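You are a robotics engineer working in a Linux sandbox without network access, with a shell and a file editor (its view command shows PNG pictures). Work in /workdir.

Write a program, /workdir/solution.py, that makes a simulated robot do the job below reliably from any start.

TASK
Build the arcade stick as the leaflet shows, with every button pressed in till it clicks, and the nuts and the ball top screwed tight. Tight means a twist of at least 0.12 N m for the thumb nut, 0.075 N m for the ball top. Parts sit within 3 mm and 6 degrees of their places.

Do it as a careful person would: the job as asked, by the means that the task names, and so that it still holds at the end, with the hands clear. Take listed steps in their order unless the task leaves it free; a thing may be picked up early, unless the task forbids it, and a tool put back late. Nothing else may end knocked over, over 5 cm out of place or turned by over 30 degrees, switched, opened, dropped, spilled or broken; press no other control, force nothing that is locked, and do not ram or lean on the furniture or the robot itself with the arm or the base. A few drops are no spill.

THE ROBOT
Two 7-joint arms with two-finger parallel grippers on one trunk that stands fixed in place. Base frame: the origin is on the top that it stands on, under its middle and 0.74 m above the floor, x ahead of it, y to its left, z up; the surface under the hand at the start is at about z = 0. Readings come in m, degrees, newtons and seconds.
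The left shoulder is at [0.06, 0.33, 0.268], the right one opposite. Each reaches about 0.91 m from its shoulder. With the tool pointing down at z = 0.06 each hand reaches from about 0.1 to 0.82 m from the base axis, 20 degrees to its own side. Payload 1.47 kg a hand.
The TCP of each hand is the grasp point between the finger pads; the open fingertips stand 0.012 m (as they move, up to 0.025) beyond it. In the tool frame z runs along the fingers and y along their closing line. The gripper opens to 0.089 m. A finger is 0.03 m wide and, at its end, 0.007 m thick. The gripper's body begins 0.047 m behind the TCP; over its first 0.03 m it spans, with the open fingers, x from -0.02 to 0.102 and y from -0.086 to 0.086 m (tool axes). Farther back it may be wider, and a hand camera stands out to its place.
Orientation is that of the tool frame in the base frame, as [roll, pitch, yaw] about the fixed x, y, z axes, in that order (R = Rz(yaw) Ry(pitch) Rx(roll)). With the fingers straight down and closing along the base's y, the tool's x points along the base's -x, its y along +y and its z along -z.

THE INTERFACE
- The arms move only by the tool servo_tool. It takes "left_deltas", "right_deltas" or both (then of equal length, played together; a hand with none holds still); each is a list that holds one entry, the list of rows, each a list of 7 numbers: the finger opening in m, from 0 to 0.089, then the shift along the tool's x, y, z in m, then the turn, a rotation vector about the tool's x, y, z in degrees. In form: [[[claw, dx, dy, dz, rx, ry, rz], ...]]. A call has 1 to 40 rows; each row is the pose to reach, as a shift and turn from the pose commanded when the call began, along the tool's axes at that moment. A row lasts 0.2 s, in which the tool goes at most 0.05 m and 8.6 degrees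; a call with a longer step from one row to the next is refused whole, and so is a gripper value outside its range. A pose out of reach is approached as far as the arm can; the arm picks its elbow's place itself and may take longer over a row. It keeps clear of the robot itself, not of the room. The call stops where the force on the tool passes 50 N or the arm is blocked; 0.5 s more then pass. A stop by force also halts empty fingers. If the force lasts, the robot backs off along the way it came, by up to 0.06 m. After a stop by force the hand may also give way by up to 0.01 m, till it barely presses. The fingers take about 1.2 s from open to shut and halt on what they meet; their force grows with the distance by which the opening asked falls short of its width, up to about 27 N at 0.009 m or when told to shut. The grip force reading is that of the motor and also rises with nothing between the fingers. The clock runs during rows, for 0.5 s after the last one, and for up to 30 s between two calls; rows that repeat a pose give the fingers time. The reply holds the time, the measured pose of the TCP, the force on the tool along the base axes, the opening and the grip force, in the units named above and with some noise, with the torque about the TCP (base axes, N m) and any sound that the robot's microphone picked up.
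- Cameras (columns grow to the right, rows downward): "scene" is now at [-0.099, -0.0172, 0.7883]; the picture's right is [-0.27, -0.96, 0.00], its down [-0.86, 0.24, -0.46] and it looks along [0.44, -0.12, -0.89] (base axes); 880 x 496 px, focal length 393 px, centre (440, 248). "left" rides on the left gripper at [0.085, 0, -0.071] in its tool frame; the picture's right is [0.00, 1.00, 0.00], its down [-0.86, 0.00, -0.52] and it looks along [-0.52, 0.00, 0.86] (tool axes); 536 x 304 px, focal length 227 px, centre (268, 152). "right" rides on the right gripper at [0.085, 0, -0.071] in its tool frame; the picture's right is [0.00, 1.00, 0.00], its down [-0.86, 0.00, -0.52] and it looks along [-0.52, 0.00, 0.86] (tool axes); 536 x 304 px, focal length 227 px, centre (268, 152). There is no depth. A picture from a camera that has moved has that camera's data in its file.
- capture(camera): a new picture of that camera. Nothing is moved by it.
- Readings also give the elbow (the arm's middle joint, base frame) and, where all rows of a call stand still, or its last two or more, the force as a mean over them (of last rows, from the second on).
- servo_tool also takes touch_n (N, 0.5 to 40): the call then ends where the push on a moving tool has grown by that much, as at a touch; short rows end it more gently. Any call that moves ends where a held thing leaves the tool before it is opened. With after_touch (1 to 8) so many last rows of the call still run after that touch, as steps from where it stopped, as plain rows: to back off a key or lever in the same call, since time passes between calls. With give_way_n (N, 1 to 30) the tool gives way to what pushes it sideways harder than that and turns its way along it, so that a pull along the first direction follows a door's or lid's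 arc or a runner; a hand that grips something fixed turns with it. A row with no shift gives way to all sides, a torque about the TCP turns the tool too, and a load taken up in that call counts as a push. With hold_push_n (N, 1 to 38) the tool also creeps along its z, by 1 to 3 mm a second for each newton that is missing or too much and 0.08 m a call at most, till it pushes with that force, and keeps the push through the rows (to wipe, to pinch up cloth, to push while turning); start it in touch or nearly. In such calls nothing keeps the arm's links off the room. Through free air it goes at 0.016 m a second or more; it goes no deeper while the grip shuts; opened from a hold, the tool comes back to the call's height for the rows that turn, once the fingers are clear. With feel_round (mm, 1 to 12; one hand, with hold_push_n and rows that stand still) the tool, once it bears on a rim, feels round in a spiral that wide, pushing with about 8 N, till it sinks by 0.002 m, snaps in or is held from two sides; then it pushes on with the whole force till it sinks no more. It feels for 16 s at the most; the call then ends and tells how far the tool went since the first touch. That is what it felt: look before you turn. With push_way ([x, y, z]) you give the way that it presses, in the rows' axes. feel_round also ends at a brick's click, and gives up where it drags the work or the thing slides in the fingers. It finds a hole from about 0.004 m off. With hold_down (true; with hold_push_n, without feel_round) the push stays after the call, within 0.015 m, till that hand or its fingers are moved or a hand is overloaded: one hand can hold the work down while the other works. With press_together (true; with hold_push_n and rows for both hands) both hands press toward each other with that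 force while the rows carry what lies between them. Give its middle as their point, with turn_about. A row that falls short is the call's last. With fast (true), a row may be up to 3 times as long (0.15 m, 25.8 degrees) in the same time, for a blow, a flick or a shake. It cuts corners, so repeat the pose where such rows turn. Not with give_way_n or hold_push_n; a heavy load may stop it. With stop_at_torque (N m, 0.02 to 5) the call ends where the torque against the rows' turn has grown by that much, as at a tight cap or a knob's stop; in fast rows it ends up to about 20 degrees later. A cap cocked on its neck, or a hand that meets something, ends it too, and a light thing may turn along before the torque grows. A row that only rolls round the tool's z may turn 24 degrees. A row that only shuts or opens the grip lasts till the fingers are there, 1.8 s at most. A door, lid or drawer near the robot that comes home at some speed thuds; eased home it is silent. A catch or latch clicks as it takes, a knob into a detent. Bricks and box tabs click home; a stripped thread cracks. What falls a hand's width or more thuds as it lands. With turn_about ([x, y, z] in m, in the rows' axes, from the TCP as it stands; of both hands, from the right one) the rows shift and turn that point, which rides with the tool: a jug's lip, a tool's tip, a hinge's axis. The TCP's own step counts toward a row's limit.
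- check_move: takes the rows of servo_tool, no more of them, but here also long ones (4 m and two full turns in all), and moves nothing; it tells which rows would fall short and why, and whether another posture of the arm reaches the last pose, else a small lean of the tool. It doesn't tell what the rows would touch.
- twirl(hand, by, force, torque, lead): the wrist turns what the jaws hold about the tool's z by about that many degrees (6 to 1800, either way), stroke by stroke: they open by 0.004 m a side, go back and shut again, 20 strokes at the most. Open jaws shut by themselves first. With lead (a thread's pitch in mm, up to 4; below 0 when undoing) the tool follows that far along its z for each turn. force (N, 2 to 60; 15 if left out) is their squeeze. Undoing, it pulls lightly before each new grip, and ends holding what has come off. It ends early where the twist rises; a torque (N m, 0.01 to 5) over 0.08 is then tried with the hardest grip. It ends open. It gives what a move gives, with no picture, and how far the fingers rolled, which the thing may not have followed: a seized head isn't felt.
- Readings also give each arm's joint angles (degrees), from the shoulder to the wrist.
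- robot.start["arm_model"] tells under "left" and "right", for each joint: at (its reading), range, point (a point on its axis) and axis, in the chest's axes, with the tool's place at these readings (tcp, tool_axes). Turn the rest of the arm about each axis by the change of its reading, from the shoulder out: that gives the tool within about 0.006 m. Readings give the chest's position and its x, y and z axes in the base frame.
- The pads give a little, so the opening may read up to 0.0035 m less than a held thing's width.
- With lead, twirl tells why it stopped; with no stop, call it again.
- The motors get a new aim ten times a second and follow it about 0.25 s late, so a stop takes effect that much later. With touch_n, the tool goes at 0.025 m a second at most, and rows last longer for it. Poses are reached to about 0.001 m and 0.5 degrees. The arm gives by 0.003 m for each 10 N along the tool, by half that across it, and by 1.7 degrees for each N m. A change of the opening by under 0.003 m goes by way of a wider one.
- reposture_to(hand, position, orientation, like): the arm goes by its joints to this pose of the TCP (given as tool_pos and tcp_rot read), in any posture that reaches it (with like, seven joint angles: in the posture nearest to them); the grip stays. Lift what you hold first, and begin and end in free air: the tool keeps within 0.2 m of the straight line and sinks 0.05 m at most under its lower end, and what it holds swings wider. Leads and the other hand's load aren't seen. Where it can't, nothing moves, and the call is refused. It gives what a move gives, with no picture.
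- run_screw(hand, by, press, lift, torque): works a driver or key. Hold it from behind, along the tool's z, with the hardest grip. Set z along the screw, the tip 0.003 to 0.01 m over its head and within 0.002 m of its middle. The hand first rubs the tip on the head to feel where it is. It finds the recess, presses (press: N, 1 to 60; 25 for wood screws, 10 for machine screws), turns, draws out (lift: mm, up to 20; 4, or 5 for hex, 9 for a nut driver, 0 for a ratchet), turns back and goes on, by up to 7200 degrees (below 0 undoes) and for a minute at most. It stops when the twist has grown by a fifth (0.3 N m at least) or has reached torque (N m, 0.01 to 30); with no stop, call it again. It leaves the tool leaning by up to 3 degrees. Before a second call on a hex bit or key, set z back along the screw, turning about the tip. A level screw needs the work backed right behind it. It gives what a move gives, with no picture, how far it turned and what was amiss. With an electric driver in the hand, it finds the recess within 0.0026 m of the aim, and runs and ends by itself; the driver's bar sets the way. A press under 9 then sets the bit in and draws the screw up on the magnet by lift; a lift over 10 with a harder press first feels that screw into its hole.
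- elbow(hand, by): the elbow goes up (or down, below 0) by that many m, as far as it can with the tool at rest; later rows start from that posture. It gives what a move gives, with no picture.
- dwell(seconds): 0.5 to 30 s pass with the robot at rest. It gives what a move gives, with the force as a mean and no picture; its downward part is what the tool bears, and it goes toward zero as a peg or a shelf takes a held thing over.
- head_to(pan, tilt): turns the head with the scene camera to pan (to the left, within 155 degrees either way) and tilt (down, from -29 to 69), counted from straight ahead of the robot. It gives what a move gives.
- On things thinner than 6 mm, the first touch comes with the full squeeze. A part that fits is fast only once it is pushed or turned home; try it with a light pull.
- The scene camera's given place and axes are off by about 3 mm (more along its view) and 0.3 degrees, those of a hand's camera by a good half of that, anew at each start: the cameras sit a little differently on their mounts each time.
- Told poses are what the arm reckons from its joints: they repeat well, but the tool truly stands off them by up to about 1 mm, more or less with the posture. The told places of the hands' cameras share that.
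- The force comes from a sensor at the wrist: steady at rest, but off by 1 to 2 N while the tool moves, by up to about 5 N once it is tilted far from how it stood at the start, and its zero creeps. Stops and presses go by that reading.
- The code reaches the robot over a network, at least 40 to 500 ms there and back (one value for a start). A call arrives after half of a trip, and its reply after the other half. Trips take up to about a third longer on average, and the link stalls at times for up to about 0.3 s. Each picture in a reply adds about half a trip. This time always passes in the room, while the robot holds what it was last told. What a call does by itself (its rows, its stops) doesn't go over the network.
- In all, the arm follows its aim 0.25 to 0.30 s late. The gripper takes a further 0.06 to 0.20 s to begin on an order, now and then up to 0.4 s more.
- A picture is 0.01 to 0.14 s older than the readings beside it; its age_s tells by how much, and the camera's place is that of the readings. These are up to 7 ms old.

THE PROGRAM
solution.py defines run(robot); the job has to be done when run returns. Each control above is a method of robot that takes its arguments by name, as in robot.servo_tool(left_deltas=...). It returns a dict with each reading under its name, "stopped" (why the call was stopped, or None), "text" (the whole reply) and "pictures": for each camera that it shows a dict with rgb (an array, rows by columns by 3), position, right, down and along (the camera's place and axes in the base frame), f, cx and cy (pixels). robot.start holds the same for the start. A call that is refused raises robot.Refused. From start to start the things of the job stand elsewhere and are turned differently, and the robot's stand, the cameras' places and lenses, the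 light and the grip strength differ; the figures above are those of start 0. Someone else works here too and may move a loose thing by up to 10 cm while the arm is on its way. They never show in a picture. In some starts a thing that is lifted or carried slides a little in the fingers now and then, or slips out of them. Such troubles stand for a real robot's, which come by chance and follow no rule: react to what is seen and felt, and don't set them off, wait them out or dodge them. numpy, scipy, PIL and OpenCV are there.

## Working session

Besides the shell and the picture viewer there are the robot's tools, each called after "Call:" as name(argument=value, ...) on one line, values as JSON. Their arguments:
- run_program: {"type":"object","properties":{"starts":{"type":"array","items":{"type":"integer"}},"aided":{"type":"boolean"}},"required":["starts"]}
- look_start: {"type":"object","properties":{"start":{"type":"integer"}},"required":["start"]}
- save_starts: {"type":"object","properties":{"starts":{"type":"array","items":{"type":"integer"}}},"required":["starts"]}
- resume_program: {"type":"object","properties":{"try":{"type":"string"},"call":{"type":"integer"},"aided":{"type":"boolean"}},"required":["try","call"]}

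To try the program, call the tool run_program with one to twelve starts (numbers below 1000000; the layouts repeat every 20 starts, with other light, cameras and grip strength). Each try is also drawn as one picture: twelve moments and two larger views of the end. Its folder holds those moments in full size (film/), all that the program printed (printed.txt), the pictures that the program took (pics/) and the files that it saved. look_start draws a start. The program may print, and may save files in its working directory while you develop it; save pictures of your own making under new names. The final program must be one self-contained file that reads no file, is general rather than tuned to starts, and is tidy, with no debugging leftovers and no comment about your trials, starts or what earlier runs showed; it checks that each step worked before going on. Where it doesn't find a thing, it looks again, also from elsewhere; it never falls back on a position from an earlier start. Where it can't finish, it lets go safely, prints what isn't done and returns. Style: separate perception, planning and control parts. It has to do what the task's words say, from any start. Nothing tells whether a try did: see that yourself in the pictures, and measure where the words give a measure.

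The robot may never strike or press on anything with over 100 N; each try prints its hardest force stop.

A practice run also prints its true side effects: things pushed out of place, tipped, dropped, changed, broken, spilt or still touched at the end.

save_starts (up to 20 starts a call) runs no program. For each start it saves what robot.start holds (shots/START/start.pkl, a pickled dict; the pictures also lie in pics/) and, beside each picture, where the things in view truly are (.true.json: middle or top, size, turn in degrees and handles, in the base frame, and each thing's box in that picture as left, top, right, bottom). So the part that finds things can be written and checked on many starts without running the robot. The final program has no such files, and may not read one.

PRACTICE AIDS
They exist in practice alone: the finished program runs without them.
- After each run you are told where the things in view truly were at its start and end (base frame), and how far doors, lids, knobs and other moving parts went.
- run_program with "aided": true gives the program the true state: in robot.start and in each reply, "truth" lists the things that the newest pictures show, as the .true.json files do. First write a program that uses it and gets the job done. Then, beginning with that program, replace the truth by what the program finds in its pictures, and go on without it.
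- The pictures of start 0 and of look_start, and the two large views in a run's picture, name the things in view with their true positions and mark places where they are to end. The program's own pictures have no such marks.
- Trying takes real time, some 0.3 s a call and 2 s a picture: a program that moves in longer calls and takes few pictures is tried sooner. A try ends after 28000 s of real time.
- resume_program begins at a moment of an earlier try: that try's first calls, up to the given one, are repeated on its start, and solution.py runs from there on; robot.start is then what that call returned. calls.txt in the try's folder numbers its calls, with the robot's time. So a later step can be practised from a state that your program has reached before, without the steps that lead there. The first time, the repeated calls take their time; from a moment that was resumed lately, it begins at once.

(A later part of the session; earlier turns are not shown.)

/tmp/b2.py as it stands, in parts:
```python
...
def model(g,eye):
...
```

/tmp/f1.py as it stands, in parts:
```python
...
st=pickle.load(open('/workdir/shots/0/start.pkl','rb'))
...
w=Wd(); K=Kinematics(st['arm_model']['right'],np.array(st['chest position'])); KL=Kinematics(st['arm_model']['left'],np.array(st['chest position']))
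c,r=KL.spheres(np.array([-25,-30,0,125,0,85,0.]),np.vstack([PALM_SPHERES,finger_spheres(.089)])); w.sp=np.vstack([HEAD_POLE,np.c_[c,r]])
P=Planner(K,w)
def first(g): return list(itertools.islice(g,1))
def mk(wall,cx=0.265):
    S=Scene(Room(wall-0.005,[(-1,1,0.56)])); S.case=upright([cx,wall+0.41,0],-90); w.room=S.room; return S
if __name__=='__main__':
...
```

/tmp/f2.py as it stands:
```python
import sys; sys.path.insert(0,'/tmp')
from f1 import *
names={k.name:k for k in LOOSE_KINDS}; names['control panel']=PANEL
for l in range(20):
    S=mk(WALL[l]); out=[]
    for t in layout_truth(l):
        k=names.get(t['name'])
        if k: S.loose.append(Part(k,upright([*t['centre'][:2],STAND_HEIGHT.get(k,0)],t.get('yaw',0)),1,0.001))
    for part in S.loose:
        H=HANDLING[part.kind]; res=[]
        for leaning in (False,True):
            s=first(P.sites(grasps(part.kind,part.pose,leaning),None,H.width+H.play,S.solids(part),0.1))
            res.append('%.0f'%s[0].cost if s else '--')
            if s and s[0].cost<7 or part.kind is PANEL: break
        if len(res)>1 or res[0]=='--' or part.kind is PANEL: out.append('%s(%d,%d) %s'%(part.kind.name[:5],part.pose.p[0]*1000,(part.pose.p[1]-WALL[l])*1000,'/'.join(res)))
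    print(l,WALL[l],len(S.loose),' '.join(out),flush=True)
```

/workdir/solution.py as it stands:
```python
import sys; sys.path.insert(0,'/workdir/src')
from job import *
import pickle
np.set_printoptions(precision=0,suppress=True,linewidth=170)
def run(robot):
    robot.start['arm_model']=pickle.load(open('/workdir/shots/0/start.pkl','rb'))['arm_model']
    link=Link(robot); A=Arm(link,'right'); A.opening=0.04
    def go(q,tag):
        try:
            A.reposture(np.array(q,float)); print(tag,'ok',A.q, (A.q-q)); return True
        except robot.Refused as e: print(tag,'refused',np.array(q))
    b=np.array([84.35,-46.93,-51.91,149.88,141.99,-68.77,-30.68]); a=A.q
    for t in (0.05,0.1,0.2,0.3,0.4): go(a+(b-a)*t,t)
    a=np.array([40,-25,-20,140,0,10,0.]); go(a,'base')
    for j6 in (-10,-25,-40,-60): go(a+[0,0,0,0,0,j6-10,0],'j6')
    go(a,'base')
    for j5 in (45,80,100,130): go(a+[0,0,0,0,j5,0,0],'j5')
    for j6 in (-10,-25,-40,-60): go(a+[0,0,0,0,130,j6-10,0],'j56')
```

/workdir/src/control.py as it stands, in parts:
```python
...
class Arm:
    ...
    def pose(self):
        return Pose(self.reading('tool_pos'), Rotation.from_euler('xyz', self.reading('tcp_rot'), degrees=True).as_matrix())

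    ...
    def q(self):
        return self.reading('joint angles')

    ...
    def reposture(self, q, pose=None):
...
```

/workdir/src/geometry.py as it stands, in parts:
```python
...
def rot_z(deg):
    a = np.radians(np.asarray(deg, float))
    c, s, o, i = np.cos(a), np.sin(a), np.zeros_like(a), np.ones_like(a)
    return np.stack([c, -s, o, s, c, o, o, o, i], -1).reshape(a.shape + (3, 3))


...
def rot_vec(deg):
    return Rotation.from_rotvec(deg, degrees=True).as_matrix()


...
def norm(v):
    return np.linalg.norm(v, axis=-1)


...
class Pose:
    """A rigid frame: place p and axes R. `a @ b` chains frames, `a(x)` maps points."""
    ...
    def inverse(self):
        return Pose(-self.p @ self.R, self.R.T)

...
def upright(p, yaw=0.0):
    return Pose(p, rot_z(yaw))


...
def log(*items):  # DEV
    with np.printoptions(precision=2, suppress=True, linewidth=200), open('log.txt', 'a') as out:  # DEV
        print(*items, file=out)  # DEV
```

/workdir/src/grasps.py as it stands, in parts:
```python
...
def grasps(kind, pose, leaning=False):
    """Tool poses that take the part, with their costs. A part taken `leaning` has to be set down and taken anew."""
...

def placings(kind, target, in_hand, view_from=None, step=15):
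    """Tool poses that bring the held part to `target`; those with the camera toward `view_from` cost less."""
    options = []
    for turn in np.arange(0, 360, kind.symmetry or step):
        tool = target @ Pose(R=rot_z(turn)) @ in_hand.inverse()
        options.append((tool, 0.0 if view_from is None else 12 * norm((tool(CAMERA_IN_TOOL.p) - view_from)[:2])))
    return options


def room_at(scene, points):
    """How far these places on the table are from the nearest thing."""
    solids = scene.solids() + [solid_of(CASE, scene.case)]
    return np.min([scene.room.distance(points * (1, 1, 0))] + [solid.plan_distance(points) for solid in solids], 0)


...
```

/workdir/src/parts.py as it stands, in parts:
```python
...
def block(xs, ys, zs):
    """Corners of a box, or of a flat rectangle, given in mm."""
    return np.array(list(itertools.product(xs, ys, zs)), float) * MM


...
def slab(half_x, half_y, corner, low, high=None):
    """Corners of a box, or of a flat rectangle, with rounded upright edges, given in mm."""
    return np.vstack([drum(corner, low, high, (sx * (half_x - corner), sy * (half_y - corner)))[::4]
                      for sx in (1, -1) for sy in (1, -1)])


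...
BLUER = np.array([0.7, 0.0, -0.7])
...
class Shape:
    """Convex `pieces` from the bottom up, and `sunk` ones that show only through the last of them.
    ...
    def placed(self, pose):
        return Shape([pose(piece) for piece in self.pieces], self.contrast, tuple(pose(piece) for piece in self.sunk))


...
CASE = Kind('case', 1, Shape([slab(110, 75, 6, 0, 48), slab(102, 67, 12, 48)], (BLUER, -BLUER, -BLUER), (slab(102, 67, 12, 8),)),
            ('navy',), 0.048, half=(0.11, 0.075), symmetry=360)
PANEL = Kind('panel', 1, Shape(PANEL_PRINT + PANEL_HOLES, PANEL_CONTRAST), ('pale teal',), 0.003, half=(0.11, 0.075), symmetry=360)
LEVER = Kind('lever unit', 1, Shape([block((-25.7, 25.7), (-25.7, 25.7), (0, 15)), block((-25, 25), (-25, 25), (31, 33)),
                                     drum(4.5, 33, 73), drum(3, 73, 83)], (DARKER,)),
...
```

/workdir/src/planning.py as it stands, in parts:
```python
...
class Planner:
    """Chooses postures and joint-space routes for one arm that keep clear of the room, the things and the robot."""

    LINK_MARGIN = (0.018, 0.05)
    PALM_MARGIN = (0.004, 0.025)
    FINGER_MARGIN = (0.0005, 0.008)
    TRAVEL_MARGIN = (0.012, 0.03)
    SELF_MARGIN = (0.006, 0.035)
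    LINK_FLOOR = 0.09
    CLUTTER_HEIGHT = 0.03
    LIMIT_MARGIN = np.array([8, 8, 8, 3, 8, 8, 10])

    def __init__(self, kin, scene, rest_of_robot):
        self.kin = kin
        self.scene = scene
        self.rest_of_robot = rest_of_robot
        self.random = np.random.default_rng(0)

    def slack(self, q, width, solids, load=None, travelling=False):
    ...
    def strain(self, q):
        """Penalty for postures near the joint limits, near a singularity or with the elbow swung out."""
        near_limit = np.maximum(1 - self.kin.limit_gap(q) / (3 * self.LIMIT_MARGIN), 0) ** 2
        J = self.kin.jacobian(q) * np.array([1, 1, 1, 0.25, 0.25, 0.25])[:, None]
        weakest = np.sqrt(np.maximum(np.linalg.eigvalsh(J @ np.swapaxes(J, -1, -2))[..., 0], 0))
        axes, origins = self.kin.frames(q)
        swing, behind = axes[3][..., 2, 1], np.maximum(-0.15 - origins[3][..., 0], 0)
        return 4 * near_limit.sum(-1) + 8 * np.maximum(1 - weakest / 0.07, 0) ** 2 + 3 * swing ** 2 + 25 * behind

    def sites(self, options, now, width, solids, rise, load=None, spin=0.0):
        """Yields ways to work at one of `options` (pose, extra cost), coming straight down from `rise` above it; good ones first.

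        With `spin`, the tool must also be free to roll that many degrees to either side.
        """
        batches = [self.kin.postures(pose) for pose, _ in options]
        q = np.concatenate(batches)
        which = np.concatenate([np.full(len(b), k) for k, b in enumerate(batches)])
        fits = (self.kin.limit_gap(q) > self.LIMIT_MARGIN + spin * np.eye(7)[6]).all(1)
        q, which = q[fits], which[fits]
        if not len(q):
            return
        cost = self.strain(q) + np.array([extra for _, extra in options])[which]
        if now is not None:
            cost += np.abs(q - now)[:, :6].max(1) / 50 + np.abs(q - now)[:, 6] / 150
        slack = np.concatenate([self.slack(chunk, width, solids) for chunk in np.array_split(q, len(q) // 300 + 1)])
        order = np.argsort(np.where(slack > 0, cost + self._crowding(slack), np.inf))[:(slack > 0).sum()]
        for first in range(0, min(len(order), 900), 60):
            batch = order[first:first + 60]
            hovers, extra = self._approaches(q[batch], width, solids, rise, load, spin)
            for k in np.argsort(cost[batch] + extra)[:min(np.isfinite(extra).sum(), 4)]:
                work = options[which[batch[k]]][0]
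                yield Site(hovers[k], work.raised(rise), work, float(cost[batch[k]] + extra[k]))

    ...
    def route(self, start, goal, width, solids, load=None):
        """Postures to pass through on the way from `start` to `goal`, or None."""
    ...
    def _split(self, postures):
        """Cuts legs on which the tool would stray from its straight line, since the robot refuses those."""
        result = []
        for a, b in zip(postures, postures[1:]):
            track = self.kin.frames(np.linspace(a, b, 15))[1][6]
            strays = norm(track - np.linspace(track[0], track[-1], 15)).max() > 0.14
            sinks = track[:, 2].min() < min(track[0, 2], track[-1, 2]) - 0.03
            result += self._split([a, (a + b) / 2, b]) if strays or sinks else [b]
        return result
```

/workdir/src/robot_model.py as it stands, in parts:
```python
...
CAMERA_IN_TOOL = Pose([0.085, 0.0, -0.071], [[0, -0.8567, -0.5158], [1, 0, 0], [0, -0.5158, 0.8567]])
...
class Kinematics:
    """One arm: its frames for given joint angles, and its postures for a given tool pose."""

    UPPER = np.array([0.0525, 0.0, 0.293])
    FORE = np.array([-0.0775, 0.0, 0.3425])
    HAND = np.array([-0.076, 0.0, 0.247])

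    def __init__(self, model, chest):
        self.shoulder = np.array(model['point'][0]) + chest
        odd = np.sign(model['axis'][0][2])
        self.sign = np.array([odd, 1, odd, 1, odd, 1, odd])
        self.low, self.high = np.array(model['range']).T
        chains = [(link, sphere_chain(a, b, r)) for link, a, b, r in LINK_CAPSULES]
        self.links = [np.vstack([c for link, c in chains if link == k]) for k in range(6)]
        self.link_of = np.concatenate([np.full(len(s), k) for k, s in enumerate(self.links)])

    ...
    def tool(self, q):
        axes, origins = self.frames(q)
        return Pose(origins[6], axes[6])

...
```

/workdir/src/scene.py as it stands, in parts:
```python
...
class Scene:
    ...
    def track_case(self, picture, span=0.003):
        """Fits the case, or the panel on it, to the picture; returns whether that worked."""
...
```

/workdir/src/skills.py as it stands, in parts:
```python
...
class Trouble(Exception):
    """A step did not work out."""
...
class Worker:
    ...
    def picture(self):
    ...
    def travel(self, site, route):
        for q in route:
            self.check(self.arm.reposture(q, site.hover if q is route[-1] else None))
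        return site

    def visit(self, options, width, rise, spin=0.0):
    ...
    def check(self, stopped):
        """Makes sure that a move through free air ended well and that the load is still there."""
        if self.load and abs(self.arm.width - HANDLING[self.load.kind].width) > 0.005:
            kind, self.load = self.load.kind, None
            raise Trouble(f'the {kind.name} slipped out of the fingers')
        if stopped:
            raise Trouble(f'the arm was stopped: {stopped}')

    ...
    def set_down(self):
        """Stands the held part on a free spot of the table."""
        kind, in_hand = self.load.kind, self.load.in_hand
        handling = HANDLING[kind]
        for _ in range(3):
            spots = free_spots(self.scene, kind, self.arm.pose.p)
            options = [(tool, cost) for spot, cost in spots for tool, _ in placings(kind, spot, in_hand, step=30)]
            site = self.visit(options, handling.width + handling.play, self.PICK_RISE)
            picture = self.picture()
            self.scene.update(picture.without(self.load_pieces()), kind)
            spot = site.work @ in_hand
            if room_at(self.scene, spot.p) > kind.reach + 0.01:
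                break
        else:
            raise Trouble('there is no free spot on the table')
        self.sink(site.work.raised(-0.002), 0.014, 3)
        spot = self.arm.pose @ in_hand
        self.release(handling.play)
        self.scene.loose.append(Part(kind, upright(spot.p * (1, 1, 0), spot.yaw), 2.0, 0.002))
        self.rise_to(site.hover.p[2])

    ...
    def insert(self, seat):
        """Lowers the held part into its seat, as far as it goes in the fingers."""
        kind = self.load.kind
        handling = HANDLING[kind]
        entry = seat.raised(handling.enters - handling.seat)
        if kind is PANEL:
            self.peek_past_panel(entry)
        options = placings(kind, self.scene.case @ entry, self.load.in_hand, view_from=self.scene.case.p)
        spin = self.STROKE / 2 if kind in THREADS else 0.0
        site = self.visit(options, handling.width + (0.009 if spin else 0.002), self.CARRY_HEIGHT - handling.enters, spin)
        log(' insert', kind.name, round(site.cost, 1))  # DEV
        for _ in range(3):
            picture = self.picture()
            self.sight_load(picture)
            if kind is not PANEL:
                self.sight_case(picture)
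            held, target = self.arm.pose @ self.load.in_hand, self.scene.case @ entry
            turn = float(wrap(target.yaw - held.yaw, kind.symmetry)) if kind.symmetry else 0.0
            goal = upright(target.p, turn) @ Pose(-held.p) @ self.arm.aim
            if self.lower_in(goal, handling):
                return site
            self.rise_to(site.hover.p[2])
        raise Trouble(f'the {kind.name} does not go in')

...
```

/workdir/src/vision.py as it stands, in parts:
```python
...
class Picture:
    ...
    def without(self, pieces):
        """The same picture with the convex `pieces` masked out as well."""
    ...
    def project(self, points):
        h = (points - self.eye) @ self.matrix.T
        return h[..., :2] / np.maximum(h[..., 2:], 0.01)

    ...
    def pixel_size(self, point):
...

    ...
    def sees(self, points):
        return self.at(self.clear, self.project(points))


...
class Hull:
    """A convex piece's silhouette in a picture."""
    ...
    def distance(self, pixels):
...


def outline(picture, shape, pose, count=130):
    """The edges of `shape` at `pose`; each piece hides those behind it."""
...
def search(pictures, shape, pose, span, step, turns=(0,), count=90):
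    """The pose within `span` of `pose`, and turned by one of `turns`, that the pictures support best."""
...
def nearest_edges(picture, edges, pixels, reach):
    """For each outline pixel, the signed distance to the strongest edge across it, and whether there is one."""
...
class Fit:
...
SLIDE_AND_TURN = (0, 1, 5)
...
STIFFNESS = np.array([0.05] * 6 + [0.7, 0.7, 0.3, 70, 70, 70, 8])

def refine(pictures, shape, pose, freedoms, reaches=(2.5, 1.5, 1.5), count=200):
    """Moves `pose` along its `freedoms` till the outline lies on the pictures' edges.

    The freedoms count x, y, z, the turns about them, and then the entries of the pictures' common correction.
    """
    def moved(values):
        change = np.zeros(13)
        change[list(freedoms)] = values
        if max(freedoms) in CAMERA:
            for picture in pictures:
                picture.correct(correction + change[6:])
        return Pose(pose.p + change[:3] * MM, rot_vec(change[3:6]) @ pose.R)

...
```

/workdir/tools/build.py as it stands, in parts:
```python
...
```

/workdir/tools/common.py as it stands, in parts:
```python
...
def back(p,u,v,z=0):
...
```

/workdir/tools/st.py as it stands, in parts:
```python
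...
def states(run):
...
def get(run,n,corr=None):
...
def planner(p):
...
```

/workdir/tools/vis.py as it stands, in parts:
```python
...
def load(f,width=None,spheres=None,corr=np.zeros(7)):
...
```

```bash
cd /workdir
python3 - <<'E'
s=open('/workdir/src/robot_model.py').read()
s=s.replace("""        self.low, self.high = np.array(model['range']).T
""","""        self.low, self.high = np.array(model['range'], float).T
        self.low[5] = self.WRIST_STRAIGHT
""").replace("""    HAND = np.array([-0.076, 0.0, 0.247])
""","""    HAND = np.array([-0.076, 0.0, 0.247])
    WRIST_STRAIGHT = 0.0
""").replace('''and its postures for a given tool pose."""''','''and its postures for a given tool pose. The wrist is never bent back."""''')
open('/workdir/src/robot_model.py','w').write(s)
s=open('/tmp/f1.py').read()
s=s.replace("P=Planner(K,w)","P=Planner(K,None,w.sp)").replace("w.room=S.room;","P.scene=S;").replace("0.135-H","0.13-H")
open('/tmp/f1.py','w').write(s)
E
(python3 /tmp/f1.py > /tmp/f1.out &) ; python3 /tmp/f2.py; cat /tmp/f1.out
```

```text
0 -0.49 16 encod(477,722) --/4 panel(283,622) 0 thumb(72,336) --/11 orang(283,40) --/3 teal (117,274) --/4 teal (218,186) --/1
1 -0.59 14 panel(196,653) 0 thumb(124,400) --/2 teal (324,64) 8/1
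2 -0.79 16 panel(224,645) 1 white(155,518) --/6
3 -0.79 16 panel(196,685) 1 thumb(16,283) --/1 orang(99,322) --/2 teal (212,41) --/4
4 -0.69 16 encod(400,714) --/1 panel(178,632) 0 thumb(45,196) --/1 orang(343,42) --/3
5 -0.69 16 panel(203,629) 0 orang(288,33) --/13 teal (162,216) --/1
6 -0.79 16 panel(246,676) 1 teal (139,327) --/2 white(226,51) --/2
7 -0.59 16 panel(196,638) 0 orang(90,369) --/2 white(37,413) --/2 white(150,400) --/1
8 -0.59 16 panel(293,619) 0 thumb(98,422) --/1 orang(67,72) --/7 white(307,37) --/5
9 -0.79 16 panel(224,671) 0 teal (54,281) --/1
10 -0.79 16 panel(225,627) 1 teal (399,39) --/4
11 -0.79 16 panel(191,664) 1 orang(43,278) --/1
12 -0.54 16 panel(210,686) 3 teal (376,68) 7/2 teal (135,363) --/2
13 -0.69 16 panel(274,653) 0 orang(99,247) --/2 teal (107,183) --/1
14 -0.49 16 panel(247,686) 4 orang(42,348) --/3 white(97,379) --/4
15 -0.79 16 panel(198,626) 1 shaft(155,473) --/3 orang(223,62) --/1 teal (446,40) --/4 white(24,304) --/1
16 -0.69 16 panel(253,663) 0 shaft(201,236) 13/1 orang(140,514) --/1 teal (328,27) --/11 teal (432,60) --/1
17 -0.59 16 panel(200,687) 3 orang(94,412) --/2 orang(188,237) --/2 teal (331,57) --/2
18 -0.69 16 panel(232,625) 0 thumb(132,500) --/2 thumb(106,173) 8/1 teal (40,50) --/4 white(255,60) --/2
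19 -0.49 16 panel(231,658) 0 thumb(416,43) --/5 orang(21,321) --/2 orang(103,421) --/7 orang(196,152) --/2 white(141,206) --/4
-0.49 lever 1.0 | board 6.2 6.2 | panel 3.7 4.4 3.2 -- 5.2 -- | nut 0.0 | nut 0.1 | nut 7.7 | nut 0.0 | btn 0.2 0.3 0.4 1.7 0.7 1.0 0.1 0.2 0.2 | ball 0.0 0.0
-0.54 lever 0.0 | board 6.1 6.1 | panel 1.2 1.2 1.2 -- 2.1 -- | nut 0.0 | nut 0.0 | nut -- | nut 0.0 | btn 0.1 0.2 0.2 1.3 0.4 1.9 0.1 0.1 0.1 | ball 0.0 0.0
-0.59 lever 0.0 | board 6.1 6.1 | panel 1.1 1.1 1.2 -- 2.0 -- | nut 0.0 | nut 0.0 | nut -- | nut 0.0 | btn 0.1 0.1 1.0 0.8 2.4 9.4 0.1 0.1 0.1 | ball 0.0 0.0
-0.69 lever 1.2 | board 6.8 6.8 | panel 1.2 1.1 1.5 -- 2.0 -- | nut 0.0 | nut 0.0 | nut -- | nut 2.6 | btn 1.9 1.6 1.8 -- -- 10.3 0.1 0.1 0.1 | ball 0.0 0.0
-0.79 lever 3.8 | board 6.2 6.2 | panel 1.7 1.3 2.5 -- 2.0 -- | nut 0.0 | nut 0.0 | nut 2.5 | nut -- | btn 1.8 0.4 0.1 5.6 4.0 1.6 0.1 0.1 0.1 | ball 1.4 1.4
```

```bash
cd /workdir && python3 - <<'E'
s=open('src/robot_model.py').read()
s=s.replace("        self.low[5] = self.WRIST_STRAIGHT\n","").replace("    WRIST_STRAIGHT = 0.0\n","").replace(" The wrist is never bent back.","")
open('src/robot_model.py','w').write(s)
s=open('src/planning.py').read()
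s=s.replace('''        """Penalty for postures near the joint limits, near a singularity or with the elbow swung out."""''','''        """Penalty for postures near the joint limits or a singularity, with the wrist bent back or the elbow swung out."""''')
s=s.replace("        return 4 * near_limit.sum(-1) + 8 * np.maximum(1 - weakest / 0.07, 0) ** 2 + 3 * swing ** 2 + 25 * behind\n",
"""        bent_back = q[..., 5] < self.STRAIGHT_WRIST
        return 4 * near_limit.sum(-1) + 8 * np.maximum(1 - weakest / 0.07, 0) ** 2 + 3 * swing ** 2 + 25 * behind + 4 * bent_back
""")
s=s.replace("    LINK_FLOOR = 0.09\n","    LINK_FLOOR = 0.09\n    STRAIGHT_WRIST = 15.0\n")
s=s.replace("""        self.random = np""","""        self.shunned = []
        self.random = np""")
s=s.replace("""        if now is not None:
            cost +=""","""        for posture in self.shunned:
            cost += 20 * (np.abs(q - posture).max(1) < 30)
        if now is not None:
            cost +=""")
s=s.replace('''"""Cuts legs on which the tool would stray from its straight line, since the robot refuses those."""''','''"""Cuts the legs that the robot would refuse: where the tool strays, and long ones with the wrist bent back."""''')
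s=s.replace("""            result += self._split([a, (a + b) / 2, b]) if strays or sinks else [b]""","""            awkward = min(a[5], b[5]) < self.STRAIGHT_WRIST and np.abs(b - a)[:6].max() > 40
            result += self._split([a, (a + b) / 2, b]) if strays or sinks or awkward else [b]""")
open('src/planning.py','w').write(s)
s=open('src/skills.py').read()
s=s.replace("""            self.check(self.arm.reposture(q, site.hover if q is route[-1] else None))
        return site
""","""            self.go_by_joints(q, site.hover if q is route[-1] else None)
        return site

    def go_by_joints(self, q, pose=None, halvings=3):
        try:
            self.check(self.arm.reposture(q, pose))
        except self.link.robot.Refused:
            log('   refused', self.arm.q.round(), q.round())  # DEV
            if not halvings:
                self.planner.shunned.append(q)
                raise
            self.go_by_joints((self.arm.q + q) / 2, None, halvings - 1)
            self.go_by_joints(q, pose, halvings - 1)
        if np.abs(self.arm.q - q).max() > 12: log('   posture off', self.arm.q.round(), q.round())  # DEV
        if np.abs(self.arm.q - q).max() > 30:
            self.planner.shunned.append(q)
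            raise Trouble('the arm took another posture than planned')
""")
s=s.replace("options = placings(kind, self.scene.case @ entry, self.load.in_hand, view_from=self.scene.case.p)","options = with_view_of(self.scene, placings(kind, self.scene.case @ entry, self.load.in_hand))")
s=s.replace("options = [(tool, cost) for spot, cost in spots for tool, _ in placings(","options = [(tool, cost) for spot, cost in spots for tool in placings(")
open('src/skills.py','w').write(s)
s=open('src/grasps.py').read()
i=s.index("def placings"); j=s.index("def room_at")
s=s[:i]+'''def placings(kind, target, in_hand, step=15):
    """Tool poses that bring the held part to `target`."""
    return [target @ Pose(R=rot_z(turn)) @ in_hand.inverse() for turn in np.arange(0, 360, kind.symmetry or step)]


def with_view_of(scene, tools):
    """Costs for tool poses over the case: the camera sees the open case best from its rim, the panel from its middle."""
    off_middle = [norm((tool(CAMERA_IN_TOOL.p) - scene.case.p)[:2]) for tool in tools]
    return [(tool, 15 * off if scene.closed else 50 * max(0.095 - off, 0)) for tool, off in zip(tools, off_middle)]


'''+s[j:]
open('src/grasps.py','w').write(s)
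s=open('src/vision.py').read()
s=s.replace("def refine(pictures, shape, pose, freedoms, reaches=(2.5, 1.5, 1.5), count=200):","def refine(pictures, shape, pose, freedoms, reaches=(2.5, 1.5, 1.5), count=200, trust=0.05):")
s=s.replace("""of the pictures' common correction.
    \"\"\"""","""of the pictures' common correction.
    `trust` holds the pose at its first value where the edges say little.
    \"\"\"
    stiffness = np.r_[np.full(6, trust), CAMERA_STIFFNESS][list(freedoms)]
    departure = np.r_[np.zeros(6), pictures[0].correction][list(freedoms)]
""")
s=s.replace("STIFFNESS = np.array([0.05] * 6 + [0.7, 0.7, 0.3, 70, 70, 70, 8])","CAMERA_STIFFNESS = (0.7, 0.7, 0.3, 70, 70, 70, 8)")
s=s.replace("""        values, stiffness = np.zeros(len(freedoms)), STIFFNESS[list(freedoms)]
        pull = stiffness * np.r_[np.zeros(6), correction][list(freedoms)]
""","""        values = np.zeros(len(freedoms))
""").replace("weighted @ offset[found] - pull)\n        pose = moved(values)","weighted @ offset[found] - stiffness * departure)\n        pose, departure = moved(values), departure + values")
open('src/vision.py','w').write(s)
s=open('src/scene.py').read()
s=s.replace("def track_case(self, picture, span=0.003):","def track_case(self, picture):")
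s=s.replace("""        pose = search([picture], shape, self.case, span, picture.pixel_size(self.case.p))
        fit = refine([picture], shape, pose, SLIDE_AND_TURN, count=400)
""","""        fit = refine([picture], shape, self.case, SLIDE_AND_TURN, (3.5, 2.5, 1.5, 1.5), count=400, trust=6)
""").replace("fit.quality < 0.45 or","fit.quality < 0.35 or")
open('src/scene.py','w').write(s)
s=open('src/parts.py').read()
s=s.replace("block((-25, 25), (-25, 25), (31, 33))","block((-26, 26), (-26, 26), (31, 33))")
open('src/parts.py','w').write(s)
E
cat > tools/dims.py <<'E'
"""Fit shape parameters to pictures: each sample (picture, pose) has its own slide (and turn)."""
from st import *
def fit_dims(samples,make,x0,free=SLIDE_AND_TURN,iters=6,names=None):
    x=np.array(x0,float); poses=[s[1] for s in samples]
    for it in range(iters):
        H=np.eye(len(x))*0.5; g=np.zeros(len(x)); Q=[]
        for k,(p,_) in enumerate(samples):
            sh=make(x); f=refine([p],sh,poses[k],free,count=300); pose=poses[k]=f.pose; Q.append(f.quality)
            e=outline(p,sh,pose,300); uv=p.project(pose(e.points)); off,ok=nearest_edges(p,e,uv,2.5); ok&=p.sees(pose(e.points))
            def dist(shape,ps):
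                hs=[Hull(p,piece,ps) for piece in (*shape.pieces,*shape.sunk)]; return np.array([h.distance(uv) for h in hs])
            d0=dist(sh,pose); own=np.abs(d0).argmin(0); ar=np.arange(len(uv))
            Jx=np.column_stack([-(dist(make(x+0.1*a),pose)-d0)[own,ar]/0.1 for a in np.eye(len(x))])[ok]
            Jp=np.column_stack([-(dist(sh,Pose(pose.p+np.eye(6)[a][:3]*1e-4,rot_vec(np.eye(6)[a][3:]*.1)@pose.R))-d0)[own,ar]/0.1 for a in free])[ok]
            w=1/(1+(off[ok]/1.2)**2); A=np.linalg.inv(Jp.T*w@Jp+1e-3*np.eye(len(free))); B=Jx.T*w@Jp
            H+=Jx.T*w@Jx-B@A@B.T; g+=Jx.T*w@off[ok]-B@A@(Jp.T*w@off[ok])
        if it in (0,iters-1): print(x,'q',np.round(np.percentile(Q,[0,25,50,100]),2))
        x+=np.linalg.solve(H,g)
    print('  ->',x,'sd',np.sqrt(np.diag(np.linalg.inv(H)))); return x,poses
E
cat > /tmp/d1.py <<'E'
import sys; sys.path.insert(0,'/workdir/tools')
from dims import *
S=[]
for run,y in (('019_start40',-.0805),('019_start42',-.380)):
    for n in states(run):
        p=get(run,n); pose=upright([.265,y,0],-90)
        if p.load: p=p.without(p.load.kind.shape.placed(p.tool@p.load.in_hand).pieces)
        f=refine([p],CASE.shape,pose,SLIDE_AND_TURN)
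        if f.seen>0.4 and f.quality>0.3: S.append((p,f.pose))
print(len(S))
mk=lambda x:Shape([np.vstack([slab(110-x[0],75-x[0],6,48),slab(110-x[1],75-x[1],6,44,4),slab(110-x[2],75-x[2],6,0)]),slab(102-x[3],67-x[3],12,48)],(BLUER,-BLUER,-BLUER),(slab(102-x[4],67-x[4],12,x[5]),))
x,P=fit_dims(S,mk,[0.5,0,0.5,0,0,8]); print(np.array([[*p.p[:2]*1000,p.yaw] for p in P]))
E
python3 /tmp/d1.py
```

```text
21
[0.5 0.  0.5 0.  0.  8. ] q [0.47 0.57 0.59 0.8 ]
[ 0.48  1.06  3.43  0.29 -0.81  8.22] q [0.53 0.61 0.71 0.84]
  -> [ 0.49  1.06  3.5   0.3  -0.81  8.24] sd [0.05 0.12 0.23 0.11 0.14 0.23]
[[ 265.4   -81.16  -89.82]
 [ 265.02  -79.11  -90.23]
 [ 263.82  -80.42  -90.19]
 [ 263.45  -79.44  -89.86]
 [ 264.27  -79.19  -89.9 ]
 [ 264.38  -79.42  -89.95]
 [ 264.56  -79.3   -90.25]
 [ 263.85  -79.9   -90.03]
 [ 265.99  -79.34  -90.5 ]
 [ 264.11  -78.25  -90.09]
 [ 264.05  -78.83  -90.09]
 [ 264.66  -80.96  -90.33]
 [ 264.32  -80.85  -90.17]
 [ 264.6   -79.52  -90.04]
 [ 264.58 -380.04  -90.36]
 [ 264.93 -379.11  -90.16]
 [ 264.11 -381.    -90.02]
 [ 263.38 -380.14  -90.05]
 [ 263.77 -379.88  -90.05]
 [ 264.95 -379.21  -90.05]
 [ 264.9  -379.37  -90.4 ]]
```

```bash
cd /workdir && wc -l src/*.py && ls runs | tail -20
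```

```text
  117 src/control.py
  164 src/finders.py
   97 src/geometry.py
  120 src/grasps.py
  160 src/job.py
   84 src/kin.py
  140 src/parts.py
  177 src/planning.py
  142 src/robot_model.py
  152 src/scene.py
  317 src/skills.py
  271 src/vision.py
 1941 total
008_start3
008_start5
008_start7
009_start0
010_start0
011_start0
012_start0
013_start0
014_start0
015_start0
016_start0
017_start0
018_start20
018_start21
018_start22
018_start29
019_start40
019_start42
020_start42
021_start42
```

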